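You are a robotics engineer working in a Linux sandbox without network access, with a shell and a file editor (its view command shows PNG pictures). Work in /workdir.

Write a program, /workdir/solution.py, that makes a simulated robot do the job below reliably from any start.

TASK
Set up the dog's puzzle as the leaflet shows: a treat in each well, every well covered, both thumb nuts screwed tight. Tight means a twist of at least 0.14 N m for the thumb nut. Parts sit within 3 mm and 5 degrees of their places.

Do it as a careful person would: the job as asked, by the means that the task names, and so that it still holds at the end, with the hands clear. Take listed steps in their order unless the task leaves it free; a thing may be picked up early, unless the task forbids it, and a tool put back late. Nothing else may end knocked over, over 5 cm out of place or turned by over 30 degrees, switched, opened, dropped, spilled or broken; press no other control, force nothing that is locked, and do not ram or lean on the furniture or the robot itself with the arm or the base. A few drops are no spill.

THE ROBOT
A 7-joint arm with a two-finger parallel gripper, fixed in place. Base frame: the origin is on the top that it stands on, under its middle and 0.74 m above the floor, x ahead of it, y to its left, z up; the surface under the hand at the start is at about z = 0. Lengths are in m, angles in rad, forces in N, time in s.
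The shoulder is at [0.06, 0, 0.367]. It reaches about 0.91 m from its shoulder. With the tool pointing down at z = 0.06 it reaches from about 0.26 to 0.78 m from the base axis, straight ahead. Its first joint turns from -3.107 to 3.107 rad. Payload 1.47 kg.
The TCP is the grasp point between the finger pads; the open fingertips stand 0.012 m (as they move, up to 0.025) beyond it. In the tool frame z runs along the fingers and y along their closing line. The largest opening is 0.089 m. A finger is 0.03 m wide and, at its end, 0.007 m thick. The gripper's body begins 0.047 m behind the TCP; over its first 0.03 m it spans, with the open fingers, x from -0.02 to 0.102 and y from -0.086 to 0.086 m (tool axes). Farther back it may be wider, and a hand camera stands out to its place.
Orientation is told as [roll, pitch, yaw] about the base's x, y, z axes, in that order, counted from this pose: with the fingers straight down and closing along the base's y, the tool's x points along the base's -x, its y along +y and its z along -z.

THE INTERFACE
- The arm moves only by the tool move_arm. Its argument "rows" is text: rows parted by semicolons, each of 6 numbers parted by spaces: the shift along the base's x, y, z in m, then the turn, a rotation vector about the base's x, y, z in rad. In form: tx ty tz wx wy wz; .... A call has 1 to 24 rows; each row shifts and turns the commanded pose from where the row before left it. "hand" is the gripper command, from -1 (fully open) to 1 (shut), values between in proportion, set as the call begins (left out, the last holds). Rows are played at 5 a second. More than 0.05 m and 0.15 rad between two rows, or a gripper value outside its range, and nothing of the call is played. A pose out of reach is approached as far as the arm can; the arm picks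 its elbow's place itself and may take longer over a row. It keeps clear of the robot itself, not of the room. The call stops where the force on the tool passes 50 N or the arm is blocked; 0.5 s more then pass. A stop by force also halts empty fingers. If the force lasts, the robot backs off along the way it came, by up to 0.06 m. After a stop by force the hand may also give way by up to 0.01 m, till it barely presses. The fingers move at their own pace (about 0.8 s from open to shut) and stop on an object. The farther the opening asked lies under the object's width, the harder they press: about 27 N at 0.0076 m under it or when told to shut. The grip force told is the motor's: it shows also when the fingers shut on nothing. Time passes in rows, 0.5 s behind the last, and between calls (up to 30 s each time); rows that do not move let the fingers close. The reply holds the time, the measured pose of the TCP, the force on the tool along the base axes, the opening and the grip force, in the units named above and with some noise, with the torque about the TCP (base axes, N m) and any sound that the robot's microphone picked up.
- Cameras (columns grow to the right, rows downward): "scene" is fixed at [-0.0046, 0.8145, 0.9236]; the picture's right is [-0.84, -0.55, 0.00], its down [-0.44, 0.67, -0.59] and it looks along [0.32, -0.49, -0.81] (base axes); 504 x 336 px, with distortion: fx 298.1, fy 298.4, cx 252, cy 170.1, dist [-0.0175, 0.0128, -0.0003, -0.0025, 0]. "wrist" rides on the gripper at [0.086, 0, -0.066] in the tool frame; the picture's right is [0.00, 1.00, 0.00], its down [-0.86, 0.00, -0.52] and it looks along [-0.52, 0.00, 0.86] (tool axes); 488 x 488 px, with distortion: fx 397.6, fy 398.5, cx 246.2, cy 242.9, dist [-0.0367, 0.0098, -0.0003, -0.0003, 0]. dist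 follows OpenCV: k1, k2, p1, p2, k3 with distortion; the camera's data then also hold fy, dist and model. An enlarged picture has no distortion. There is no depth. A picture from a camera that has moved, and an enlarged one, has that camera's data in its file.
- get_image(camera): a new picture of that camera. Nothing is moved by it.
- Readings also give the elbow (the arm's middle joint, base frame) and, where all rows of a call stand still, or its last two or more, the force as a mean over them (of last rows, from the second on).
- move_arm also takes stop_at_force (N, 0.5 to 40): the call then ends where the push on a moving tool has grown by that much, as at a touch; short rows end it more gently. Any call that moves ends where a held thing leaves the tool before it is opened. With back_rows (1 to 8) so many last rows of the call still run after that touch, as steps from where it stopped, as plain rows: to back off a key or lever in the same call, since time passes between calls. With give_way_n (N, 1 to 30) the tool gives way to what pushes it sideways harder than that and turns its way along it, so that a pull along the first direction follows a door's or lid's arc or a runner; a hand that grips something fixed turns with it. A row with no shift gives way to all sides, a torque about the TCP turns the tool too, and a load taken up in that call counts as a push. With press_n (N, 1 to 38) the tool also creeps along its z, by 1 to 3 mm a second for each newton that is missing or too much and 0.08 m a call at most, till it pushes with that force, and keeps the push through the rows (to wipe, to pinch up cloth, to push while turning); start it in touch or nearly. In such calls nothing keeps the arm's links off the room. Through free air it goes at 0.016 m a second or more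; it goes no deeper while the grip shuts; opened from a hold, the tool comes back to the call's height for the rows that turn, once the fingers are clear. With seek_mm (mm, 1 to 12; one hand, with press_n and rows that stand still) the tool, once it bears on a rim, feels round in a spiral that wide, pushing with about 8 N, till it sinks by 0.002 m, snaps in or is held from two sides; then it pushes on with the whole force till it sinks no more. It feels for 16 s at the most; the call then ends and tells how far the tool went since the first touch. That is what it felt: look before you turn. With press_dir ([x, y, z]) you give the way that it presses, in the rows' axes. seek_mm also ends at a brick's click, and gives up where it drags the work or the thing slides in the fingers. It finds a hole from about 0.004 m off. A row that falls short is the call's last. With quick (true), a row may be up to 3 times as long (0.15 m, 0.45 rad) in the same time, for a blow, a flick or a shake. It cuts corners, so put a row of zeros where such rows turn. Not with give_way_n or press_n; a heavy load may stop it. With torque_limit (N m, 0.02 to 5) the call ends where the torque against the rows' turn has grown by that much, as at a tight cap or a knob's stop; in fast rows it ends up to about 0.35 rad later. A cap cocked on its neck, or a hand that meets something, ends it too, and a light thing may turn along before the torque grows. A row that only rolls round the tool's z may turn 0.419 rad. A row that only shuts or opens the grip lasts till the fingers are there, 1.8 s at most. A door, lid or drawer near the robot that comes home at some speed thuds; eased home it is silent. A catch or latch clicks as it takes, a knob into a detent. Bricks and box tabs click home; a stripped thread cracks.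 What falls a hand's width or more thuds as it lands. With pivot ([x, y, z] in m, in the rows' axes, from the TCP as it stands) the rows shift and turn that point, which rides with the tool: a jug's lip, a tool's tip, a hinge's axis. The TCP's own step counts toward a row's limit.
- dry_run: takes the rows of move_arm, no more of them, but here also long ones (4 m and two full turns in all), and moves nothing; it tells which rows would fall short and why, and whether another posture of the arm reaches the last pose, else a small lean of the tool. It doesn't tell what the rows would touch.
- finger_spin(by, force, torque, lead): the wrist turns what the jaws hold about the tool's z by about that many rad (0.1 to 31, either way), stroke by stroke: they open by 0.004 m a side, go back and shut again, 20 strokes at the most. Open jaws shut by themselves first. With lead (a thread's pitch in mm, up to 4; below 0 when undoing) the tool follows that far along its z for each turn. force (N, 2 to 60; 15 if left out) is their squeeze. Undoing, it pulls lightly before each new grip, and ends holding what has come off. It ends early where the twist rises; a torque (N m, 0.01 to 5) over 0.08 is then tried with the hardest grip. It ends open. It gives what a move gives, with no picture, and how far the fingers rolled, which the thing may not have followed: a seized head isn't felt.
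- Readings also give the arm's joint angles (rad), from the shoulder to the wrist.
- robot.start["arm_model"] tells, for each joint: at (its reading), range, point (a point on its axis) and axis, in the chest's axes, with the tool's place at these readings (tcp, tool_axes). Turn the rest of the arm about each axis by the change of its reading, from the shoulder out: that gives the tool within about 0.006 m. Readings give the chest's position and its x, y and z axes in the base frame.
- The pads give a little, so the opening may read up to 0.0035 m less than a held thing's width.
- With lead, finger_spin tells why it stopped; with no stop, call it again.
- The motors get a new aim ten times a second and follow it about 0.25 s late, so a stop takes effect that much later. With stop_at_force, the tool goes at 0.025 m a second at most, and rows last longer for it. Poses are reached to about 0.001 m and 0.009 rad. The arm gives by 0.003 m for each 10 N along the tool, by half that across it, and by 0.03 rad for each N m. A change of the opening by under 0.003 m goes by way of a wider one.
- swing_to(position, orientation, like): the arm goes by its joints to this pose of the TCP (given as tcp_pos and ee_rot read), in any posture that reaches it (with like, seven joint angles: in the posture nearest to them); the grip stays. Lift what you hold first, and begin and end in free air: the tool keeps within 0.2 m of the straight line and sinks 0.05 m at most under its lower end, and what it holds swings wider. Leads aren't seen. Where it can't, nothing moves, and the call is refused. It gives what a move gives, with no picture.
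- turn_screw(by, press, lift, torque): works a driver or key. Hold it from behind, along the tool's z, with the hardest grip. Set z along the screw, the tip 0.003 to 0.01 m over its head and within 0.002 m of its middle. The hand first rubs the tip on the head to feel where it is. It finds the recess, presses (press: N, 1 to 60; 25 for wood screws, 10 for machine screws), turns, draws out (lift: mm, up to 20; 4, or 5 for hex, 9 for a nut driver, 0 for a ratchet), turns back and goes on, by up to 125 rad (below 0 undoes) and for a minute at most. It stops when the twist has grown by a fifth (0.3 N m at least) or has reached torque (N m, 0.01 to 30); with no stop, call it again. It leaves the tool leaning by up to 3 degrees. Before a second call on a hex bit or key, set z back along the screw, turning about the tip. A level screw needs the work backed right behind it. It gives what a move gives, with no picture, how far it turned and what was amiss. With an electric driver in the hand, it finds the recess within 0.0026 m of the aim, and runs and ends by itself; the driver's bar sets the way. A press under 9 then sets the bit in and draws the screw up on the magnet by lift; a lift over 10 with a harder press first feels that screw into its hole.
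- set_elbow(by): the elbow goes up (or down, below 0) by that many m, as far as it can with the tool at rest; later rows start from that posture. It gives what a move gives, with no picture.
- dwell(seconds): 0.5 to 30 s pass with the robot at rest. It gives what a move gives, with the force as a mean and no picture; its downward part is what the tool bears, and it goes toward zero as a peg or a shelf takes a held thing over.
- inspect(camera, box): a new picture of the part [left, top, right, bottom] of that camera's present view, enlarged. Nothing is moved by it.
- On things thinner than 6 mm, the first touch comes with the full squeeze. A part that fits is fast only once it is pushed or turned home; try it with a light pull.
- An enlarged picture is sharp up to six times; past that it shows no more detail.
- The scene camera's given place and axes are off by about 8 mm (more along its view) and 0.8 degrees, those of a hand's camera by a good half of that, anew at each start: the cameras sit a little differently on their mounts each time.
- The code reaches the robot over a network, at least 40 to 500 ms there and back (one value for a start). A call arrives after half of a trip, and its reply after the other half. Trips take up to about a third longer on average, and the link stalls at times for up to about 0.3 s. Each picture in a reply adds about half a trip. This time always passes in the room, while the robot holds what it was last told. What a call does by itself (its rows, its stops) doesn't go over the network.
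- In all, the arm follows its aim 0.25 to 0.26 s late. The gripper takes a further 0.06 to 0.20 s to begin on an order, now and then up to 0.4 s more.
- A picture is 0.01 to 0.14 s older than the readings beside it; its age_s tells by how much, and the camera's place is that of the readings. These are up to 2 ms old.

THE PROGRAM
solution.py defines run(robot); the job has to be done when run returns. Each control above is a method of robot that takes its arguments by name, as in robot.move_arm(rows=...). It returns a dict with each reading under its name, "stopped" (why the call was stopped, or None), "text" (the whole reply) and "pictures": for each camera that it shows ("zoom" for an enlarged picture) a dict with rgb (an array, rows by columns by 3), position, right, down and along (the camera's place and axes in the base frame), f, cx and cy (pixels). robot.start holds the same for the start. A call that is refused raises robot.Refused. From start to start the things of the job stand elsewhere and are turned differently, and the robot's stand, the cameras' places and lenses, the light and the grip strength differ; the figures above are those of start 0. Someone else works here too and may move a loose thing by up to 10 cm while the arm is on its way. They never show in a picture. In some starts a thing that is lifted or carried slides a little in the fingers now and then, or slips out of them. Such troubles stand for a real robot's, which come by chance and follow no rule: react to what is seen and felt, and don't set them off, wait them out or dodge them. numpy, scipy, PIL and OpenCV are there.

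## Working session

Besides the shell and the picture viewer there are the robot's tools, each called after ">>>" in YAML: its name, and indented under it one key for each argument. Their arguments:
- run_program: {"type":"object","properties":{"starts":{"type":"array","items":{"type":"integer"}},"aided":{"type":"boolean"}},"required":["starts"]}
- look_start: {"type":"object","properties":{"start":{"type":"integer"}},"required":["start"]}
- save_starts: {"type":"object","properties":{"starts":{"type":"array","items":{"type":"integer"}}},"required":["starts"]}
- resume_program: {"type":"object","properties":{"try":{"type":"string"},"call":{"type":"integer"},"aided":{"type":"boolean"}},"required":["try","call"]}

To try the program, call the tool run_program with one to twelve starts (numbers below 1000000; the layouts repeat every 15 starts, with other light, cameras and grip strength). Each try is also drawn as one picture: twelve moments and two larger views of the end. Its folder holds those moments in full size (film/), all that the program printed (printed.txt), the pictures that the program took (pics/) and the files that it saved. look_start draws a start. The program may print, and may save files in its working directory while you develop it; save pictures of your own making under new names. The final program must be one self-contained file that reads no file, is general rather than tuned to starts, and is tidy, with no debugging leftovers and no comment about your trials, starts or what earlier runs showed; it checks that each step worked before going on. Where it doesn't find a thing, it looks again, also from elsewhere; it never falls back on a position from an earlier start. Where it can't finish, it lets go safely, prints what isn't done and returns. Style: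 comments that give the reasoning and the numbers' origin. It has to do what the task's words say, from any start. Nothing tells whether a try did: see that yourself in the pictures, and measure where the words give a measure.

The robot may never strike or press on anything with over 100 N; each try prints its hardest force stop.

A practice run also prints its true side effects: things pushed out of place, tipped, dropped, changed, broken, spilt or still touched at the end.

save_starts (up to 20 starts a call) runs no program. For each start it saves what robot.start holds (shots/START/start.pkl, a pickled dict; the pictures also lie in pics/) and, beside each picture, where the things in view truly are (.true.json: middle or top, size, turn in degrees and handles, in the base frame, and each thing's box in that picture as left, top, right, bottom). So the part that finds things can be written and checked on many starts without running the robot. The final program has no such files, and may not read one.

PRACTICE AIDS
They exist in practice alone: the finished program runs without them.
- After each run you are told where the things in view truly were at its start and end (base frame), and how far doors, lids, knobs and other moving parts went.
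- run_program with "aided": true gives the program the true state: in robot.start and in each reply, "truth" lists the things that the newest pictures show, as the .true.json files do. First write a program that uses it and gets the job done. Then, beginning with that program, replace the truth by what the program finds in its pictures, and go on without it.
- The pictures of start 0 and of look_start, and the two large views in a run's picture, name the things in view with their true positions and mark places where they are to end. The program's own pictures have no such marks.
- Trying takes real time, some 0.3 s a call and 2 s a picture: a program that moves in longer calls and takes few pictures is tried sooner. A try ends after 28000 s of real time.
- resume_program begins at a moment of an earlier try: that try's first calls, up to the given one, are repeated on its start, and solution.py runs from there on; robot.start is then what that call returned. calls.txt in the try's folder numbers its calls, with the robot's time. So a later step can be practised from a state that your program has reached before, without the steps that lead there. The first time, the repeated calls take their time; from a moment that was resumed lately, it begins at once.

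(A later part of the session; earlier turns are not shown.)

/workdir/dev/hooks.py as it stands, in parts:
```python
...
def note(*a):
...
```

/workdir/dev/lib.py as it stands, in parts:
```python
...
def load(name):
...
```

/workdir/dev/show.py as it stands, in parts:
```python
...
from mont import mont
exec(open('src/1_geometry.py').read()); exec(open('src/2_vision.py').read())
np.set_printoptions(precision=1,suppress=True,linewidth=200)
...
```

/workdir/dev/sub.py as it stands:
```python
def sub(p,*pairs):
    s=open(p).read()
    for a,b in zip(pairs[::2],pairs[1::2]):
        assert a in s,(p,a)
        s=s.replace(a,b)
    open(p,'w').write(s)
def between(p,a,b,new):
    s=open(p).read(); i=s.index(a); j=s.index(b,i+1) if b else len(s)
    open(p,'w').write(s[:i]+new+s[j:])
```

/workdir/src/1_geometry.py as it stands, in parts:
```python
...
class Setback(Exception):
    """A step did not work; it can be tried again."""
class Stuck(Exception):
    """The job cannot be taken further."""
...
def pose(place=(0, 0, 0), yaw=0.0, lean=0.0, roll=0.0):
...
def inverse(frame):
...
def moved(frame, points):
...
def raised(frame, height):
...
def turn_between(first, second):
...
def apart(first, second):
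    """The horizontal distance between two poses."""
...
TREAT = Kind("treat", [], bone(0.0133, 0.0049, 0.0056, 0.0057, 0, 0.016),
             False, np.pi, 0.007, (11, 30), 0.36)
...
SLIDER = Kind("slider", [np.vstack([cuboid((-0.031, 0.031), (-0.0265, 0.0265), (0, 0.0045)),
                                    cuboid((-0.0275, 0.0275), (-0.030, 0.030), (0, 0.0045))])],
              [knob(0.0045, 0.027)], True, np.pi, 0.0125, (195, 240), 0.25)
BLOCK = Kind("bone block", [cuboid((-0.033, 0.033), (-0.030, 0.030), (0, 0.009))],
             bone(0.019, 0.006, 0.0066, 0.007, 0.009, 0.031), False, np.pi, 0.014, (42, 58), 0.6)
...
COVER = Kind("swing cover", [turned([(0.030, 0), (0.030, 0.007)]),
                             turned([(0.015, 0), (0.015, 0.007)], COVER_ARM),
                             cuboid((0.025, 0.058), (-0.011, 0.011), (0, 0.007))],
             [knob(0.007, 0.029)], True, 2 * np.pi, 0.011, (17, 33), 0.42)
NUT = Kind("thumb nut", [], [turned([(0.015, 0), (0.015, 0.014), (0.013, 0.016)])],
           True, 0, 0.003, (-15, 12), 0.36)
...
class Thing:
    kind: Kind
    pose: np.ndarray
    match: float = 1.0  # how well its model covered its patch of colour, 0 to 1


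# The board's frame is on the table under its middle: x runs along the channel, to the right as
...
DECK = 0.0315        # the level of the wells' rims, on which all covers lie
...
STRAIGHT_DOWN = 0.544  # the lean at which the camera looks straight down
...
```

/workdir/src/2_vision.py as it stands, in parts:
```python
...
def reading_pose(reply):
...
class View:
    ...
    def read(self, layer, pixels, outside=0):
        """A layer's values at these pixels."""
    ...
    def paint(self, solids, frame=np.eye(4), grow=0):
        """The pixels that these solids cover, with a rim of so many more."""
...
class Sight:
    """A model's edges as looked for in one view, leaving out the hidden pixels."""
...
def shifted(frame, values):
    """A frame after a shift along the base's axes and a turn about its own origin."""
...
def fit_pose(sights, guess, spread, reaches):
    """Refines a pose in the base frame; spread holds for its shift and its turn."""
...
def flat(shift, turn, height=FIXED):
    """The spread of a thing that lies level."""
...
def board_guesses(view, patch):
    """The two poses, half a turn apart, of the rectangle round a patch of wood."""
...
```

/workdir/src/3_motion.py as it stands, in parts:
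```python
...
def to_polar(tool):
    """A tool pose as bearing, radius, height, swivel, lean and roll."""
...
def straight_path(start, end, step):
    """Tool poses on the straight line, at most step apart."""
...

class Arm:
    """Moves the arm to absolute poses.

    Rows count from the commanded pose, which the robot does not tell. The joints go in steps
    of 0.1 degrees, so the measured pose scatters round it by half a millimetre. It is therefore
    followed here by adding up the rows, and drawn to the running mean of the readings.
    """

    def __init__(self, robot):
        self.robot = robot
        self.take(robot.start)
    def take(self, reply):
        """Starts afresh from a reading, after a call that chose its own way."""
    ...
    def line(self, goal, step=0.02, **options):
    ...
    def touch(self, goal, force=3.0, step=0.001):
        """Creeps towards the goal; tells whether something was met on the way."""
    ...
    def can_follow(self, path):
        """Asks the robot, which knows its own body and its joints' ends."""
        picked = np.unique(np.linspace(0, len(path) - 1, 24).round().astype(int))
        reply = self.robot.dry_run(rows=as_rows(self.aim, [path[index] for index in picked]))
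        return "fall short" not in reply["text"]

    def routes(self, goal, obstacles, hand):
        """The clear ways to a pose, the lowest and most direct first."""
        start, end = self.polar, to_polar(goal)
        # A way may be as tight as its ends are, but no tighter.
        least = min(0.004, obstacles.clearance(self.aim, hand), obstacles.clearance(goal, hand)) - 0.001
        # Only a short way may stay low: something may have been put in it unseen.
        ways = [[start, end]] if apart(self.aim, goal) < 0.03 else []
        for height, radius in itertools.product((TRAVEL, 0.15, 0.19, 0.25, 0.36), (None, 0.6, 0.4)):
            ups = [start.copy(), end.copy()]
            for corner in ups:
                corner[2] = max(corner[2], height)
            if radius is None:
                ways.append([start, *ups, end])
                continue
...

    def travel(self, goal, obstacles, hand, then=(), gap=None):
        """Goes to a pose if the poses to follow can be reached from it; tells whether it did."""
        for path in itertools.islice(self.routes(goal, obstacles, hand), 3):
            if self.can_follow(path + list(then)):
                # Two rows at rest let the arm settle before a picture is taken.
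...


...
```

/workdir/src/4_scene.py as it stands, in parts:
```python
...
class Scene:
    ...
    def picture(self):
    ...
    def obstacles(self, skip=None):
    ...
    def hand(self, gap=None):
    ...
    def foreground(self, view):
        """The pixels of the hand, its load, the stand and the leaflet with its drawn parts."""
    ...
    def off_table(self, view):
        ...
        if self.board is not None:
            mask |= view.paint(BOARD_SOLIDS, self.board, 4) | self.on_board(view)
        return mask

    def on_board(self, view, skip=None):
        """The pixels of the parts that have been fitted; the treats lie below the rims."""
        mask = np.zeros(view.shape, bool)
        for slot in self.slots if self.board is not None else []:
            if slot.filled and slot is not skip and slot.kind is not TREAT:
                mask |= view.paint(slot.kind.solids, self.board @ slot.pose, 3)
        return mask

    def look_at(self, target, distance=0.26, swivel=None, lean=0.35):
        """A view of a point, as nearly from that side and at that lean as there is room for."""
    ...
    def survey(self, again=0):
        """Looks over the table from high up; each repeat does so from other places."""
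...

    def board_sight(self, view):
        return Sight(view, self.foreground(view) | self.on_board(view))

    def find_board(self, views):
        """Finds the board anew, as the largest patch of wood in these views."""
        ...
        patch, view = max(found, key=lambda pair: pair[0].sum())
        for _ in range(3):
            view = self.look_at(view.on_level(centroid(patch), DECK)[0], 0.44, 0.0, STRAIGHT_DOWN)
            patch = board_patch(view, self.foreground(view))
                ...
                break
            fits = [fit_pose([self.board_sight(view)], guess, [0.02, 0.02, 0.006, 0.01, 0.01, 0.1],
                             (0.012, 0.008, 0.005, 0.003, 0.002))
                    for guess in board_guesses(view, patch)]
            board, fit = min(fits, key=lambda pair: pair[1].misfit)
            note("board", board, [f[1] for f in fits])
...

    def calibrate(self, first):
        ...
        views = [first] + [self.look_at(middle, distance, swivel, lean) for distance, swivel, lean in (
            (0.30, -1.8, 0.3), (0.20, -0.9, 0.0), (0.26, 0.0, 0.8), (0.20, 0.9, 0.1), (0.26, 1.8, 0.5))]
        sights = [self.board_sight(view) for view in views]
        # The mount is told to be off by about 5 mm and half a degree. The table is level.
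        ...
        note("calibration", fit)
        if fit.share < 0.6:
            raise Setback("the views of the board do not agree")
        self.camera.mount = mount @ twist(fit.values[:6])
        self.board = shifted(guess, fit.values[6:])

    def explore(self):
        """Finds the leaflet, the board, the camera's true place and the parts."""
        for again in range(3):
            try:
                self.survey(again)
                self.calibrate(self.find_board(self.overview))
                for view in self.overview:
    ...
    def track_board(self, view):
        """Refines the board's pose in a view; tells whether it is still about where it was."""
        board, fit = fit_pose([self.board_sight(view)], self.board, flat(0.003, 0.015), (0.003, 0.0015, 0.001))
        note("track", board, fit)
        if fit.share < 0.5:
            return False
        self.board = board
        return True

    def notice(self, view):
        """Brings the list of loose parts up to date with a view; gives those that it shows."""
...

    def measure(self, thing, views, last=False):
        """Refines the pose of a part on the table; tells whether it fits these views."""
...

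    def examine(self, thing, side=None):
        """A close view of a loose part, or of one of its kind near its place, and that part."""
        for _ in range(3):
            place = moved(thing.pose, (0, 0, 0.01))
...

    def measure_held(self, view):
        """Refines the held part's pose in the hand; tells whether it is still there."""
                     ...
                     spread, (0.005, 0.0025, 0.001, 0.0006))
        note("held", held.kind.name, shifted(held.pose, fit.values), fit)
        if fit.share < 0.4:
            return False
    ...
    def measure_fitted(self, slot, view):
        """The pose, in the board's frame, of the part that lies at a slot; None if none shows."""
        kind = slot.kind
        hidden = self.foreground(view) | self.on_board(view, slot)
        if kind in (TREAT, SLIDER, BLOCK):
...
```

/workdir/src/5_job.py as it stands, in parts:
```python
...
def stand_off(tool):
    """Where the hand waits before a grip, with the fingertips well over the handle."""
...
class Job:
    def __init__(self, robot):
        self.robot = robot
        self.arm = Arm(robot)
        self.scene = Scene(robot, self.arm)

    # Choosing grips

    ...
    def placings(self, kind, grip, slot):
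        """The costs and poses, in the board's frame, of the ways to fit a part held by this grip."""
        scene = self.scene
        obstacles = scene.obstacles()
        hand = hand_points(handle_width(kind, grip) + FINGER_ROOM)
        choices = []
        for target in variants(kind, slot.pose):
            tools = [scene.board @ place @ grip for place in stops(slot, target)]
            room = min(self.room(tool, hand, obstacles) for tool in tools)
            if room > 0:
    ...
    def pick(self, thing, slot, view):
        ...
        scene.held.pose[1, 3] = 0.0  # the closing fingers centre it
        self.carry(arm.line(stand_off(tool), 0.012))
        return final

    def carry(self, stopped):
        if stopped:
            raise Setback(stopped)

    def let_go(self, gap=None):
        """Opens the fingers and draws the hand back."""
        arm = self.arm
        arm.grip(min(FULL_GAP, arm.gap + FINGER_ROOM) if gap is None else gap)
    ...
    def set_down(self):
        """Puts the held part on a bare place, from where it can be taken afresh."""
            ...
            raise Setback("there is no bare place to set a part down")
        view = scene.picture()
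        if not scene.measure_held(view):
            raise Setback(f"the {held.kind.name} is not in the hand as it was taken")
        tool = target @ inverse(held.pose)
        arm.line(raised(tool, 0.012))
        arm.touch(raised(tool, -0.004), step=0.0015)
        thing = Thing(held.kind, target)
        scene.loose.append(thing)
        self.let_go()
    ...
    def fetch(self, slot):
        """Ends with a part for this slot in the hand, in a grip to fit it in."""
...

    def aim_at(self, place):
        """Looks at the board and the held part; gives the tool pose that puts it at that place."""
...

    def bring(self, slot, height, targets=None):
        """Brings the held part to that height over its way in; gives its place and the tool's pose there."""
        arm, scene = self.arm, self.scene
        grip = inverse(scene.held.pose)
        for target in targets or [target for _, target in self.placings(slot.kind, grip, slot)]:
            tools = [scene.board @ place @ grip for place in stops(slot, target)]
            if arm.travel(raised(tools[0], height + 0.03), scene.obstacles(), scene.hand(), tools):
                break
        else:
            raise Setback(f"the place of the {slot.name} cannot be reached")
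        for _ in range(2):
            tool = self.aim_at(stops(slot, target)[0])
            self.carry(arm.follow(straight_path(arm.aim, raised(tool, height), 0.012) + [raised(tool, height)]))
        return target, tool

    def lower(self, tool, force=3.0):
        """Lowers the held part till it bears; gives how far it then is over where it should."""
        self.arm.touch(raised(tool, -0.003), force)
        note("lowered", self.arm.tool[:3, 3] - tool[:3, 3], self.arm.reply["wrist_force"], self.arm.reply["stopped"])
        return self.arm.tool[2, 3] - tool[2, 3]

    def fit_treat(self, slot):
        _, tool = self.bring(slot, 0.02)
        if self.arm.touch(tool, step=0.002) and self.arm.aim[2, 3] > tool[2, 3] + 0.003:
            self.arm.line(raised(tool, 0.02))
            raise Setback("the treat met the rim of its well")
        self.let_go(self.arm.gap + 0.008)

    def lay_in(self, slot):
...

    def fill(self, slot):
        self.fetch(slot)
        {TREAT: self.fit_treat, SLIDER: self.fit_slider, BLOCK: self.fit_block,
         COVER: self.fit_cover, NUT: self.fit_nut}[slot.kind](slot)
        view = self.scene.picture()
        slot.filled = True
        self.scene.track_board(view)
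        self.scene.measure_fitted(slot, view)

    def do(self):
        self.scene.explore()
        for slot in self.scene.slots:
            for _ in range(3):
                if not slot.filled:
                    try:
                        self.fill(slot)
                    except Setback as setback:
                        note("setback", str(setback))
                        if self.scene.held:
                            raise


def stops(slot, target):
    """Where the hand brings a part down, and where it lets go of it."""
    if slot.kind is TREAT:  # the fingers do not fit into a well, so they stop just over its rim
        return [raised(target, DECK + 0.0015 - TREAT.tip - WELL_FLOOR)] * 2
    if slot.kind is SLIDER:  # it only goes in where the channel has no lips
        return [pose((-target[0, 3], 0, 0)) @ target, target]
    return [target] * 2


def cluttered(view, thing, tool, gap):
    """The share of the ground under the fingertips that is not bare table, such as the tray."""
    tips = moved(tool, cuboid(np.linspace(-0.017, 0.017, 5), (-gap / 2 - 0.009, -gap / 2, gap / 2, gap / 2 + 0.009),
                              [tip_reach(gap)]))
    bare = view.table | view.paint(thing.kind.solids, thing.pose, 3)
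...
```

```bash
cd /workdir && python3 - <<'EOF'
exec(open('dev/lib.py').read())
L=pickle.load(open('runs/020_start0/log.pkl','rb'))
print(L['start'].keys()); print(L['start']['arm_model'])
for e in L['log']:
    r=e['reply']
    if e['call']=='finger_spin': print(e['n'],e['args'],r['text'][:900],'\n')
    if r.get('truth') and e['n']>80:
        for t in r['truth']:
            if 'board' in str(t) [:60] or ('nut' in str(t)[:60] and e['n']>130): print(e['n'],{k:v for k,v in t.items() if 'box' not in k and k!='handles'})
EOF
for r in 016 017 020 021; do python3 dev/show.py $r -k=track | awk '{print $NF}' | tr '\n' ' '; echo; done
```

```text
dict_keys(['stopped', 'text', 'time', 'tcp_pos', 'ee_rot', 'wrist_force', 'torque', 'finger_gap', 'grasp_force', 'joint angles', 'elbow', 'chest position', 'chest axes', 'truth', 'pictures', 'arm_model'])
{'at': [1.42401, -0.72658, -1.32121, 2.33281, -0.77772, 1.16204, -2.58728], 'range': [[-3.05433, 3.05433], [-2.02458, 2.05949], [-3.05433, 3.05433], [-0.05236, 3.15905], [-3.05433, 3.05433], [-1.65806, 3.10669], [-3.05433, 3.05433]], 'point': [[0.06, 0.0, 0.0], [0.06, 0.0, 0.0], [0.0316, -0.1925, 0.2191], [0.0833, -0.1904, 0.2277], [0.3978, -0.0595, 0.1423], [0.3978, -0.0595, 0.1423], [0.4624, -0.0195, 0.0453]], 'axis': [[0.0, 0.0, 1.0], [-0.9893, 0.1462, 0.0], [-0.0971, -0.6571, 0.7475], [-0.1385, 0.7527, 0.6437], [0.7801, 0.4833, -0.3973], [-0.5268, 0.85, -0.0002], [0.0003, -0.0001, -1.0]], 'slides': [False, False, False, False, False, False, False], 'tcp': [0.4624, -0.0195, -0.1045], 'tool_axes': [[-1.0, -0.0004, -0.0003], [-0.0004, 1.0, -0.0001], [0.0003, -0.0001, -1.0]]}
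81 {'name': 'puzzle board', 'centre': [0.3, 0.297, 0.025], 'size': [0.26, 0.17, 0.05], 'yaw': -89.0, 'tilt': 0, 'foot_top_z': [0.0, 0.05]}
82 {'name': 'puzzle board', 'centre': [0.3, 0.297, 0.025], 'size': [0.26, 0.17, 0.05], 'yaw': -89.0, 'tilt': 0, 'foot_top_z': [0.0, 0.05]}
83 {'name': 'puzzle board', 'centre': [0.3, 0.297, 0.025], 'size': [0.26, 0.17, 0.05], 'yaw': -89.0, 'tilt': 0, 'foot_top_z': [0.0, 0.05]}
84 {'name': 'puzzle board', 'centre': [0.3, 0.297, 0.025], 'size': [0.26, 0.17, 0.05], 'yaw': -89.0, 'tilt': 0, 'foot_top_z': [0.0, 0.05]}
85 {'name': 'puzzle board', 'centre': [0.3, 0.297, 0.025], 'size': [0.26, 0.17, 0.05], 'yaw': -89.0, 'tilt': 0, 'foot_top_z': [0.0, 0.05]}
86 {'name': 'puzzle board', 'centre': [0.3, 0.297, 0.025], 'size': [0.26, 0.17, 0.05], 'yaw': -89.0, 'tilt': 0, 'foot_top_z': [0.0, 0.05]}
87 {'name': 'puzzle board', 'centre': [0.3, 0.297, 0.025], 'size': [0.26, 0.17, 0.05], 'yaw': -89.0, 'tilt': 0, 'foot_top_z': [0.0, 0.05]}
88 {'name': 'puzzle board', 'centre': [0.3, 0.297, 0.025], 'size': [0.26, 0.17, 0.05], 'yaw': -89.0, 'tilt': 0, 'foot_top_z': [0.0, 0.05]}
89 {'name': 'puzzle board', 'centre': [0.3, 0.297, 0.025], 'size': [0.26, 0.17, 0.05], 'yaw': -89.0, 'tilt': 0, 'foot_top_z': [0.0, 0.05]}
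90 {'name': 'puzzle board', 'centre': [0.3, 0.297, 0.025], 'size': [0.26, 0.17, 0.05], 'yaw': -89.0, 'tilt': 0, 'foot_top_z': [0.0, 0.05]}
91 {'name': 'puzzle board', 'centre': [0.3, 0.297, 0.025], 'size': [0.26, 0.17, 0.05], 'yaw': -89.0, 'tilt': 0, 'foot_top_z': [0.0, 0.05]}
92 {'by': 31, 'force': 15, 'torque': 0.2, 'lead': 1.25} time: 206.6
tcp_pos: [0.3398, 0.4027, 0.0722]
ee_rot: [-0.009, 0.003, 0.705]
wrist_force: [-0.1, 0.3, 0.5]
mean force: [-0.19, 0.42, 0.06]
torque: [-0.01, 0.03, 0.02]
finger_gap: 0.0447
grasp_force: 0.1
joint angles: [1.419, 0.593, -0.431, 2.128, 0.475, 0.518, 3.07]
elbow: [0.1118, 0.1972, 0.583]
chest position: [-0.0001, -0.0, 0.3667]
chest axes: [[1.0, 0.0, 0.0], [0.0, 1.0, 0.0], [0.0, 0.0, 1.0]]
fingers rolled: 19.199
strokes: 7 

92 {'name': 'puzzle board', 'centre': [0.3, 0.297, 0.025], 'size': [0.26, 0.17, 0.05], 'yaw': -89.0, 'tilt': 0, 'foot_top_z': [0.0, 0.05]}
93 {'by': 31, 'force': 15, 'torque': 0.2, 'lead': 1.25} time: 267.8
tcp_pos: [0.3407, 0.4023, 0.07]
ee_rot: [0.01, 0.005, 0.693]
wrist_force: [-0.7, 0.7, 0.6]
mean force: [-0.1, 0.05, 0.11]
torque: [-0.02, 0.0, -0.01]
finger_gap: 0.0447
grasp_force: 0.0
joint angles: [1.398, 0.595, -0.417, 2.128, 0.504, 0.517, 3.047]
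elbow: [0.1125, 0.1978, 0.5863]
chest position: [-0.0001, -0.0, 0.3667]
chest axes: [[1.0, 0.0, 0.0], [0.0, 1.0, 0.0], [0.0, 0.0, 1.0]]
fingers rolled: 15.708
strokes: 6 

93 {'name': 'puzzle board', 'centre': [0.301, 0.297, 0.025], 'size': [0.26, 0.17, 0.05], 'yaw': -89.0, 'tilt': 0, 'foot_top_z': [0.0, 0.05]}
94 {'by': 31, 'force': 15, 'torque': 0.2, 'lead': 1.25} time: 292.1
tcp_pos: [0.3412, 0.4025, 0.0702]
ee_rot: [0.006, -0.002, 2.115]
wrist_force: [-0.5, 0.9, -0.4]
mean force: [-0.08, 0.07, 0.15]
torque: [-0.03, 0.01, -0.01]
finger_gap: 0.0443
grasp_force: 0.1
joint angles: [1.121, 0.55, -0.15, 2.142, 0.183, 0.466, 1.855]
elbow: [0.1515, 0.1768, 0.5916]
chest position: [-0.0001, -0.0, 0.3667]
chest axes: [[1.0, 0.0, 0.0], [0.0, 1.0, 0.0], [0.0, 0.0, 1.0]]
fingers rolled: 2.356
strokes: 3
stopped: the twist at the wrist rose to the torque asked for 

94 {'name': 'puzzle board', 'centre': [0.301, 0.297, 0.025], 'size': [0.26, 0.17, 0.05], 'yaw': -89.0, 'tilt': 0, 'foot_top_z': [0.0, 0.05]}
95 {'name': 'puzzle board', 'centre': [0.301, 0.297, 0.025], 'size': [0.26, 0.17, 0.05], 'yaw': -89.0, 'tilt': 0, 'foot_top_z': [0.0, 0.05]}
96 {'name': 'puzzle board', 'centre': [0.301, 0.297, 0.025], 'size': [0.26, 0.17, 0.05], 'yaw': -89.0, 'tilt': 0, 'foot_top_z': [0.0, 0.05]}
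97 {'name': 'puzzle board', 'centre': [0.301, 0.297, 0.025], 'size': [0.26, 0.17, 0.05], 'yaw': -89.0, 'tilt': 0, 'foot_top_z': [0.0, 0.05]}
98 {'name': 'puzzle board', 'centre': [0.301, 0.297, 0.025], 'size': [0.26, 0.17, 0.05], 'yaw': -89.0, 'tilt': 0, 'foot_top_z': [0.0, 0.05]}
99 {'name': 'puzzle board', 'centre': [0.301, 0.297, 0.025], 'size': [0.26, 0.17, 0.05], 'yaw': -89.0, 'tilt': 0, 'foot_top_z': [0.0, 0.05]}
100 {'name': 'puzzle board', 'centre': [0.301, 0.297, 0.025], 'size': [0.26, 0.17, 0.05], 'yaw': -89.0, 'tilt': 0, 'foot_top_z': [0.0, 0.05]}
101 {'name': 'puzzle board', 'centre': [0.301, 0.297, 0.025], 'size': [0.26, 0.17, 0.05], 'yaw': -89.0, 'tilt': 0, 'foot_top_z': [0.0, 0.05]}
102 {'name': 'puzzle board', 'centre': [0.301, 0.297, 0.025], 'size': [0.26, 0.17, 0.05], 'yaw': -89.0, 'tilt': 0, 'foot_top_z': [0.0, 0.05]}
103 {'name': 'puzzle board', 'centre': [0.301, 0.297, 0.025], 'size': [0.26, 0.17, 0.05], 'yaw': -89.0, 'tilt': 0, 'foot_top_z': [0.0, 0.05]}
104 {'name': 'puzzle board', 'centre': [0.301, 0.297, 0.025], 'size': [0.26, 0.17, 0.05], 'yaw': -89.0, 'tilt': 0, 'foot_top_z': [0.0, 0.05]}
105 {'name': 'puzzle board', 'centre': [0.301, 0.297, 0.025], 'size': [0.26, 0.17, 0.05], 'yaw': -89.0, 'tilt': 0, 'foot_top_z': [0.0, 0.05]}
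106 {'name': 'puzzle board', 'centre': [0.301, 0.297, 0.025], 'size': [0.26, 0.17, 0.05], 'yaw': -89.0, 'tilt': 0, 'foot_top_z': [0.0, 0.05]}
107 {'name': 'puzzle board', 'centre': [0.301, 0.297, 0.025], 'size': [0.26, 0.17, 0.05], 'yaw': -89.0, 'tilt': 0, 'foot_top_z': [0.0, 0.05]}
108 {'name': 'puzzle board', 'centre': [0.301, 0.297, 0.025], 'size': [0.26, 0.17, 0.05], 'yaw': -89.0, 'tilt': 0, 'foot_top_z': [0.0, 0.05]}
109 {'name': 'puzzle board', 'centre': [0.301, 0.297, 0.025], 'size': [0.26, 0.17, 0.05], 'yaw': -89.0, 'tilt': 0, 'foot_top_z': [0.0, 0.05]}
110 {'name': 'puzzle board', 'centre': [0.301, 0.297, 0.025], 'size': [0.26, 0.17, 0.05], 'yaw': -89.0, 'tilt': 0, 'foot_top_z': [0.0, 0.05]}
111 {'name': 'puzzle board', 'centre': [0.301, 0.297, 0.025], 'size': [0.26, 0.17, 0.05], 'yaw': -89.0, 'tilt': 0, 'foot_top_z': [0.0, 0.05]}
112 {'name': 'puzzle board', 'centre': [0.301, 0.297, 0.025], 'size': [0.26, 0.17, 0.05], 'yaw': -89.0, 'tilt': 0, 'foot_top_z': [0.0, 0.05]}
113 {'name': 'puzzle board', 'centre': [0.301, 0.297, 0.025], 'size': [0.26, 0.17, 0.05], 'yaw': -89.0, 'tilt': 0, 'foot_top_z': [0.0, 0.05]}
114 {'name': 'puzzle board', 'centre': [0.301, 0.297, 0.025], 'size': [0.26, 0.17, 0.05], 'yaw': -89.0, 'tilt': 0, 'foot_top_z': [0.0, 0.05]}
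115 {'name': 'puzzle board', 'centre': [0.301, 0.297, 0.025], 'size': [0.26, 0.17, 0.05], 'yaw': -89.0, 'tilt': 0, 'foot_top_z': [0.0, 0.05]}
116 {'name': 'puzzle board', 'centre': [0.301, 0.297, 0.025], 'size': [0.26, 0.17, 0.05], 'yaw': -89.0, 'tilt': 0, 'foot_top_z': [0.0, 0.05]}
117 {'name': 'puzzle board', 'centre': [0.301, 0.297, 0.025], 'size': [0.26, 0.17, 0.05], 'yaw': -89.0, 'tilt': 0, 'foot_top_z': [0.0, 0.05]}
118 {'name': 'puzzle board', 'centre': [0.301, 0.297, 0.025], 'size': [0.26, 0.17, 0.05], 'yaw': -89.0, 'tilt': 0, 'foot_top_z': [0.0, 0.05]}
119 {'name': 'puzzle board', 'centre': [0.301, 0.297, 0.025], 'size': [0.26, 0.17, 0.05], 'yaw': -89.0, 'tilt': 0, 'foot_top_z': [0.0, 0.05]}
120 {'name': 'puzzle board', 'centre': [0.301, 0.297, 0.025], 'size': [0.26, 0.17, 0.05], 'yaw': -89.0, 'tilt': 0, 'foot_top_z': [0.0, 0.05]}
121 {'name': 'puzzle board', 'centre': [0.301, 0.297, 0.025], 'size': [0.26, 0.17, 0.05], 'yaw': -89.0, 'tilt': 0, 'foot_top_z': [0.0, 0.05]}
122 {'name': 'puzzle board', 'centre': [0.301, 0.297, 0.025], 'size': [0.26, 0.17, 0.05], 'yaw': -89.0, 'tilt': 0, 'foot_top_z': [0.0, 0.05]}
123 {'name': 'puzzle board', 'centre': [0.301, 0.297, 0.025], 'size': [0.26, 0.17, 0.05], 'yaw': -89.0, 'tilt': 0, 'foot_top_z': [0.0, 0.05]}
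124 {'name': 'puzzle board', 'centre': [0.301, 0.297, 0.025], 'size': [0.26, 0.17, 0.05], 'yaw': -89.0, 'tilt': 0, 'foot_top_z': [0.0, 0.05]}
125 {'name': 'puzzle board', 'centre': [0.301, 0.297, 0.025], 'size': [0.26, 0.17, 0.05], 'yaw': -89.0, 'tilt': 0, 'foot_top_z': [0.0, 0.05]}
126 {'name': 'puzzle board', 'centre': [0.301, 0.297, 0.025], 'size': [0.26, 0.17, 0.05], 'yaw': -89.0, 'tilt': 0, 'foot_top_z': [0.0, 0.05]}
127 {'name': 'puzzle board', 'centre': [0.301, 0.297, 0.025], 'size': [0.26, 0.17, 0.05], 'yaw': -89.0, 'tilt': 0, 'foot_top_z': [0.0, 0.05]}
128 {'name': 'puzzle board', 'centre': [0.301, 0.297, 0.025], 'size': [0.26, 0.17, 0.05], 'yaw': -89.0, 'tilt': 0, 'foot_top_z': [0.0, 0.05]}
129 {'name': 'puzzle board', 'centre': [0.301, 0.297, 0.025], 'size': [0.26, 0.17, 0.05], 'yaw': -89.0, 'tilt': 0, 'foot_top_z': [0.0, 0.05]}
130 {'name': 'puzzle board', 'centre': [0.301, 0.297, 0.025], 'size': [0.26, 0.17, 0.05], 'yaw': -89.0, 'tilt': 0, 'foot_top_z': [0.0, 0.05]}
131 {'name': 'puzzle board', 'centre': [0.301, 0.297, 0.025], 'size': [0.26, 0.17, 0.05], 'yaw': -89.0, 'tilt': 0, 'foot_top_z': [0.0, 0.05]}
131 {'name': 'thumb nut', 'centre': [0.344, 0.193, 0.062], 'size': [0.03, 0.03, 0.016], 'yaw': -165.0, 'tilt': 0, 'foot_top_z': [0.053, 0.07]}
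131 {'name': 'thumb nut', 'centre': [0.341, 0.403, 0.049], 'size': [0.03, 0.03, 0.016], 'yaw': -117.0, 'tilt': 0, 'foot_top_z': [0.041, 0.057]}
132 {'name': 'puzzle board', 'centre': [0.3, 0.297, 0.025], 'size': [0.26, 0.17, 0.05], 'yaw': -89.0, 'tilt': 0, 'foot_top_z': [0.0, 0.05]}
132 {'name': 'thumb nut', 'centre': [0.343, 0.193, 0.056], 'size': [0.03, 0.03, 0.016], 'yaw': -165.0, 'tilt': 0, 'foot_top_z': [0.048, 0.064]}
132 {'name': 'thumb nut', 'centre': [0.341, 0.403, 0.049], 'size': [0.03, 0.03, 0.016], 'yaw': -117.0, 'tilt': 0, 'foot_top_z': [0.041, 0.057]}
133 {'by': 31, 'force': 15, 'torque': 0.2, 'lead': 1.25} time: 426.5
tcp_pos: [0.3447, 0.1931, 0.073]
ee_rot: [0.003, -0.007, 0.176]
wrist_force: [-0.4, 0.0, -1.1]
mean force: [-0.3, 0.12, 0.04]
torque: [-0.01, 0.0, -0.01]
finger_gap: 0.0438
grasp_force: 0.0
joint angles: [1.403, 0.339, -0.654, 2.646, 0.766, 0.295, 2.998]
elbow: [0.1141, 0.1262, 0.6312]
chest position: [-0.0001, -0.0, 0.3667]
chest axes: [[1.0, 0.0, 0.0], [0.0, 1.0, 0.0], [0.0, 0.0, 1.0]]
fingers rolled: 19.199
strokes: 7 

133 {'name': 'puzzle board', 'centre': [0.301, 0.298, 0.025], 'size': [0.26, 0.17, 0.05], 'yaw': -89.0, 'tilt': 0, 'foot_top_z': [0.0, 0.05]}
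133 {'name': 'thumb nut', 'centre': [0.345, 0.193, 0.052], 'size': [0.03, 0.03, 0.016], 'yaw': 171.0, 'tilt': 0, 'foot_top_z': [0.044, 0.06]}
133 {'name': 'thumb nut', 'centre': [0.341, 0.403, 0.049], 'size': [0.03, 0.03, 0.016], 'yaw': -117.0, 'tilt': 0, 'foot_top_z': [0.041, 0.057]}
134 {'by': 31, 'force': 15, 'torque': 0.2, 'lead': 1.25} time: 486.4
tcp_pos: [0.3448, 0.193, 0.0703]
ee_rot: [-0.01, -0.014, 0.164]
wrist_force: [0.4, 0.2, 0.1]
mean force: [-0.18, 0.16, -0.01]
torque: [-0.01, 0.01, -0.01]
finger_gap: 0.0438
grasp_force: 0.1
joint angles: [1.347, 0.333, -0.599, 2.653, 0.703, 0.264, 3.068]
elbow: [0.1198, 0.1268, 0.6286]
chest position: [-0.0001, -0.0, 0.3667]
chest axes: [[1.0, 0.0, 0.0], [0.0, 1.0, 0.0], [0.0, 0.0, 1.0]]
fingers rolled: 15.708
strokes: 6 

134 {'name': 'puzzle board', 'centre': [0.301, 0.297, 0.025], 'size': [0.26, 0.17, 0.05], 'yaw': -89.0, 'tilt': 0, 'foot_top_z': [0.0, 0.05]}
134 {'name': 'thumb nut', 'centre': [0.344, 0.193, 0.05], 'size': [0.03, 0.03, 0.016], 'yaw': -10.0, 'tilt': 0, 'foot_top_z': [0.042, 0.058]}
134 {'name': 'thumb nut', 'centre': [0.341, 0.403, 0.049], 'size': [0.03, 0.03, 0.016], 'yaw': -117.0, 'tilt': 0, 'foot_top_z': [0.041, 0.057]}
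135 {'by': 31, 'force': 15, 'torque': 0.2, 'lead': 1.25} time: 510.6
tcp_pos: [0.3444, 0.1928, 0.0701]
ee_rot: [-0.014, 0.004, 1.55]
wrist_force: [0.4, -0.1, -0.5]
mean force: [-0.06, 0.21, 0.26]
torque: [0.05, 0.0, 0.04]
finger_gap: 0.0438
grasp_force: 0.1
joint angles: [1.025, 0.274, -0.335, 2.684, 0.393, 0.202, 1.908]
elbow: [0.139, 0.101, 0.6397]
chest position: [-0.0001, -0.0, 0.3667]
chest axes: [[1.0, 0.0, 0.0], [0.0, 1.0, 0.0], [0.0, 0.0, 1.0]]
fingers rolled: 2.356
strokes: 3
stopped: the twist at the wrist rose to the torque asked for 

135 {'name': 'puzzle board', 'centre': [0.301, 0.297, 0.025], 'size': [0.26, 0.17, 0.05], 'yaw': -89.0, 'tilt': 0, 'foot_top_z': [0.0, 0.05]}
135 {'name': 'thumb nut', 'centre': [0.345, 0.193, 0.049], 'size': [0.03, 0.03, 0.016], 'yaw': -162.0, 'tilt': 0, 'foot_top_z': [0.041, 0.057]}
135 {'name': 'thumb nut', 'centre': [0.341, 0.403, 0.049], 'size': [0.03, 0.03, 0.016], 'yaw': -117.0, 'tilt': 0, 'foot_top_z': [0.041, 0.057]}
136 {'name': 'puzzle board', 'centre': [0.301, 0.297, 0.025], 'size': [0.26, 0.17, 0.05], 'yaw': -89.0, 'tilt': 0, 'foot_top_z': [0.0, 0.05]}
136 {'name': 'thumb nut', 'centre': [0.345, 0.193, 0.049], 'size': [0.03, 0.03, 0.016], 'yaw': -162.0, 'tilt': 0, 'foot_top_z': [0.041, 0.057]}
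136 {'name': 'thumb nut', 'centre': [0.341, 0.403, 0.049], 'size': [0.03, 0.03, 0.016], 'yaw': -117.0, 'tilt': 0, 'foot_top_z': [0.041, 0.057]}
137 {'name': 'puzzle board', 'centre': [0.301, 0.297, 0.025], 'size': [0.26, 0.17, 0.05], 'yaw': -89.0, 'tilt': 0, 'foot_top_z': [0.0, 0.05]}
137 {'name': 'thumb nut', 'centre': [0.345, 0.193, 0.049], 'size': [0.03, 0.03, 0.016], 'yaw': -162.0, 'tilt': 0, 'foot_top_z': [0.041, 0.057]}
137 {'name': 'thumb nut', 'centre': [0.341, 0.403, 0.049], 'size': [0.03, 0.03, 0.016], 'yaw': -117.0, 'tilt': 0, 'foot_top_z': [0.041, 0.057]}
138 {'name': 'puzzle board', 'centre': [0.301, 0.297, 0.025], 'size': [0.26, 0.17, 0.05], 'yaw': -89.0, 'tilt': 0, 'foot_top_z': [0.0, 0.05]}
138 {'name': 'thumb nut', 'centre': [0.345, 0.193, 0.049], 'size': [0.03, 0.03, 0.016], 'yaw': -162.0, 'tilt': 0, 'foot_top_z': [0.041, 0.057]}
138 {'name': 'thumb nut', 'centre': [0.341, 0.403, 0.049], 'size': [0.03, 0.03, 0.016], 'yaw': -117.0, 'tilt': 0, 'foot_top_z': [0.041, 0.057]}
s0.98/m0.37 s0.92/m0.55 s0.98/m0.35 s0.92/m0.56 s0.99/m0.33 s0.91/m0.51 s0.93/m0.44 s0.9/m0.57 s0.96/m0.38 s0.96/m0.49 
s0.91/m0.47 s0.9/m0.56 s0.91/m0.48 s0.9/m0.53 s0.8/m0.65 s0.8/m0.75 
s0.97/m0.36 s0.89/m0.51 s0.95/m0.4 s0.95/m0.47 s0.94/m0.37 s0.92/m0.45 
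s0.99/m0.32 s0.92/m0.44 s0.99/m0.33 
```

```bash
cd /workdir && python3 - <<'EOF'
exec(open('dev/sub.py').read())
M='src/3_motion.py'
sub(M,'''class Arm:
    """Moves the arm to absolute poses.
''','''class Linkage:
    """The arm's joints, from the model that the robot tells."""

    def __init__(self, start):
        model = start["arm_model"]
        chest = pose(start["chest position"])
        chest[:3, :3] = np.transpose(start["chest axes"])
        self.rest = np.array(model["at"])
        self.points = moved(chest, model["point"])
        self.axes = np.array(model["axis"]) @ chest[:3, :3].T
        self.tool = reading_pose(start)

    def at(self, angles):
        """The tool's pose at these angles, and how each joint then shifts and turns it."""
        frame, points, axes = np.eye(4), [], []
        turns = Rotation.from_rotvec(self.axes * (angles - self.rest)[:, None]).as_matrix()
        for point, axis, turn in zip(self.points, self.axes, turns):
            points.append(moved(frame, point))
            axes.append(frame[:3, :3] @ axis)
            frame = frame @ np.r_[np.c_[turn, point - turn @ point], [[0, 0, 0, 1]]]
        tool = frame @ self.tool
        return tool, np.c_[np.cross(axes, tool[:3, 3] - points), axes].T

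    def along(self, angles, path):
        """The angles along a path: the robot always moves its joints by the least that it can."""
        angles = np.array(angles)
        for goal in path:
            for tool in straight_path(self.at(angles)[0], goal, 0.012):
                reached, slopes = self.at(angles)
                error = np.r_[tool[:3, 3] - reached[:3, 3], turn_between(reached, tool)]
                angles = angles + slopes.T @ np.linalg.solve(slopes @ slopes.T + 1e-4 * np.eye(6), error)
            yield angles


class Arm:
    """Moves the arm to absolute poses.
''',
'''        self.robot = robot
        self.take(robot.start)
''','''        self.robot = robot
        self.linkage = Linkage(robot.start)
        self.upright = None  # the reply after the elbow was last raised
        self.take(robot.start)
''',
'''        """Asks the robot, which knows its own body and its joints' ends."""
        picked =''','''        """Whether the wrist stays the right way up; the robot knows its body and its joints' ends."""
        # Once the forearm has rolled by more than a quarter turn, the wrist turns over. That
        # takes 0.1 m off the reach.
        angles = self.reply["joint angles"]
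        if any(abs(later[4]) > max(1.5, abs(angles[4]) + 0.1) for later in self.linkage.along(angles, path)):
            note("veto", to_polar(path[-1]))
            return False
        picked =''',
'''    def routes(self, goal''','''    def raise_elbow(self):
        """Turning the hand makes the elbow wander sideways; this brings it back to the top."""
        angles = self.reply["joint angles"]
        if self.reply is not self.upright and max(abs(angles[2]), abs(angles[4])) > 0.6:
            self.reply = self.upright = self.robot.set_elbow(by=0.3)
            note("elbow", np.array(angles) / 1000, np.array(self.reply["joint angles"]) / 1000, self.tool[:3, 3] - self.aim[:3, 3], self.reply["stopped"])

    def routes(self, goal''',
'''        for path in itertools.islice(self.routes(goal, obstacles, hand), 3):
''','''        self.raise_elbow()
        for path in itertools.islice(self.routes(goal, obstacles, hand), 4):
''')

G='src/1_geometry.py'
sub(G,'''    match: float = 1.0  # how well its model covered its patch of colour, 0 to 1
''','''    match: float = 1.0  # how well its model covered its patch of colour, 0 to 1
    tries: int = 0      # how often the hand has set out for it
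''')

S='src/4_scene.py'
sub(S,'''(0.30, -1.8, 0.3), (0.20, -0.9, 0.0), (0.26, 0.0, 0.8), (0.20, 0.9, 0.1), (0.26, 1.8, 0.5))]''',
'''(0.30, -1.8, 0.3), (0.20, -0.9, 0.0), (0.26, 0.0, 0.3), (0.20, 0.9, 0.1), (0.26, 1.8, 0.5))]''',
'''        if fit.share < 0.5:
            return False
        self.board = board
        return True
''','''        if fit.share < 0.6:
            return False
        self.board = board
        return True

    def follow_board(self):
        """Looks at the board from above, and finds it anew if it has been moved."""
        view = self.look_at(moved(self.board, (0, 0, DECK)), 0.44, 0.0, STRAIGHT_DOWN)
        if not self.track_board(view):
            self.track_board(self.find_board([view]))
''',
'''        return Sight(view, self.foreground(view) | self.on_board(view))
''','''        return Sight(view, self.foreground(view) | self.on_board(view))
''',
'''            fits = [fit_pose([self.board_sight(view)], guess, [0.02, 0.02, 0.006, 0.01, 0.01, 0.1],
                             (0.012, 0.008, 0.005, 0.003, 0.002))
                    for guess in board_guesses(view, patch)]
''','''            fits = [fit_pose([self.board_sight(view, guess)], guess, [0.02, 0.02, 0.006, 0.01, 0.01, 0.1],
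                             (0.012, 0.008, 0.005, 0.003, 0.002))
                    for guess in board_guesses(view, patch)]
''',
'''    def board_sight(self, view):
        return Sight(view, self.foreground(view) | self.on_board(view))
''','''    def board_sight(self, view, board):
        return Sight(view, self.foreground(view) | self.on_board(view, board))
''',
'''self.board_sight(view) for view in views''','''self.board_sight(view, self.board) for view in views''',
'''fit_pose([self.board_sight(view)], self.board, flat(0.003, 0.015), (0.003, 0.0015, 0.001))''',
'''fit_pose([self.board_sight(view, self.board)], self.board, flat(0.003, 0.015),
                              (0.003, 0.0015, 0.001))''',
'''self.board, 4) | self.on_board(view)''','''self.board, 4) | self.on_board(view, self.board)''',
'''    def on_board(self, view, skip=None):''','''    def on_board(self, view, board, skip=None):''',
'''        for slot in self.slots if self.board is not None else []:
            if slot.filled and slot is not skip and slot.kind is not TREAT:
                mask |= view.paint(slot.kind.solids, self.board @ slot.pose, 3)''',
'''        for slot in self.slots:
            if slot.filled and slot is not skip and slot.kind is not TREAT:
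                mask |= view.paint(slot.kind.solids, board @ slot.pose, 3)''',
'''self.on_board(view, slot)''','''self.on_board(view, self.board, slot)''',
'''    def measure(self, thing, views''','''    def missing(self, kind):
        """How many more parts of a kind are needed than are known."""
        return (sum(slot.kind is kind and not slot.filled for slot in self.slots)
                - sum(thing.kind is kind and thing.tries < 3 for thing in self.loose))

    def search(self, kind, place=None):
        """Looks for missing parts of a kind: round a place, then over the whole table."""
        if place is not None:
            self.notice(self.look_at(place * (1, 1, 0), 0.32))
        for again in range(1, 4):
            if self.missing(kind) > 0:
                self.survey(again)
                for view in self.overview:
                    self.notice(view)

    def measure(self, thing, views''',
'''    def examine(self, thing, side=None):
        """A close view of a loose part, or of one of its kind near its place, and that part."""
''','''    def examine(self, thing):
        """A close view of a loose part, or of one of its kind near its place, and that part."""
        side = (None, 1.2, -1.2)[thing.tries % 3]
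        thing.tries += 1
''',
'''        note("held", held.kind.name, shifted(held.pose, fit.values), fit)
''','''        note("held", held.kind.name, shifted(held.pose, fit.values), fit, held.pose)
''')

J='src/5_job.py'
sub(J,'''        self.carry(arm.line(stand_off(tool), 0.012))
        return final

    def carry(self, stopped):
        if stopped:
            raise Setback(stopped)
''','''        self.carry(arm.line(stand_off(tool), 0.012))
        return final

    def carry(self, stopped):
        if stopped or self.dropped():
            raise Setback(stopped or "the part has slipped out of the fingers")

    def dropped(self):
        return self.scene.held is not None and self.arm.gap < 0.006  # no handle is that thin
''',
'''        view = scene.picture()
        if not scene.measure_held(view):
            raise Setback(f"the {held.kind.name} is not in the hand as it was taken")
        tool = target @ inverse(held.pose)
        arm.line(raised(tool, 0.012))
        arm.touch(raised(tool, -0.004), step=0.0015)
        thing = Thing(held.kind, target)
''','''        scene.measure_held(scene.picture())
        tool = target @ inverse(held.pose)
        self.carry(arm.line(raised(tool, 0.025)))
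        arm.touch(raised(tool, -0.004), step=0.002)
        thing = Thing(held.kind, target)
''')
between(J,'''        scene = self.scene
        for again in range(1, 4):''','''        for _ in range(3):
            thing, view''','''        scene = self.scene
        scene.search(slot.kind)
        things = [thing for thing in scene.loose if thing.kind is slot.kind]
        if not things:
            raise Stuck(f"no {slot.kind.name} was found")
        thing = min(things, key=lambda thing: thing.tries // 2 + apart(thing.pose, scene.board) - thing.match)
''')
between(J,'    def aim_at(','    def lower(','''    def bring(self, slot, height, targets=None):
        """Brings the held part to that height over its way in; gives its place and the tool's pose there."""
        arm, scene = self.arm, self.scene
        for _ in range(3):
            grip = inverse(scene.held.pose)
            for target in targets or [target for _, target in self.placings(slot.kind, grip, slot)]:
                tools = [scene.board @ place @ grip for place in stops(slot, target)]
                if arm.travel(raised(tools[0], height + 0.03), scene.obstacles(), scene.hand(), tools):
                    break
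            else:
                raise Setback(f"the place of the {slot.name} cannot be reached")
            for _ in range(2):
                self.carry(None)
                view = scene.picture()
                if not scene.measure_held(view):
                    raise Setback(f"the {slot.kind.name} is not in the hand as it was taken")
                if not scene.track_board(view):
                    break
                tool = scene.board @ stops(slot, target)[0] @ inverse(scene.held.pose)
                if arm.touch(raised(tool, height), step=0.005):
                    self.carry(arm.line(raised(tool, height + 0.03)))
                    raise Setback(f"the {slot.kind.name} met something over the board")
            else:
                return target, tool
            scene.follow_board()
        raise Setback("the board is not where it was")

''')
between(J,'    def fill(self','def stops(','''    def fill(self, slot):
        self.fetch(slot)
        {TREAT: self.fit_treat, SLIDER: self.fit_slider, BLOCK: self.fit_block,
         COVER: self.fit_cover, NUT: self.fit_nut}[slot.kind](slot)
        view = self.scene.picture()
        slot.filled = True
        self.scene.track_board(view)
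        self.scene.measure_fitted(slot, view)

    def recover(self):
        """Frees the hand after a setback, and looks for a part that has slipped out of it."""
        arm, scene = self.arm, self.scene
        if self.dropped():
            lost, scene.held = scene.held, None
            arm.grip(0.04)
            scene.search(lost.kind, (arm.tool @ lost.pose)[:3, 3])
        elif scene.held:
            self.set_down()

    def do(self):
        self.scene.explore()
        for slot in self.scene.slots:
            for _ in range(6):
                try:
                    self.recover()
                    self.fill(slot)
                    break
                except Setback as setback:
                    note("setback", str(setback))
            else:
                raise Stuck(f"the {slot.name} could not be fitted")
        self.scene.follow_board()


''')
EOF
cat >> dev/hooks.py <<'EOF'
_t0=_tm.time()
EOF
./mk.sh dev
```

```text
(no output)
```

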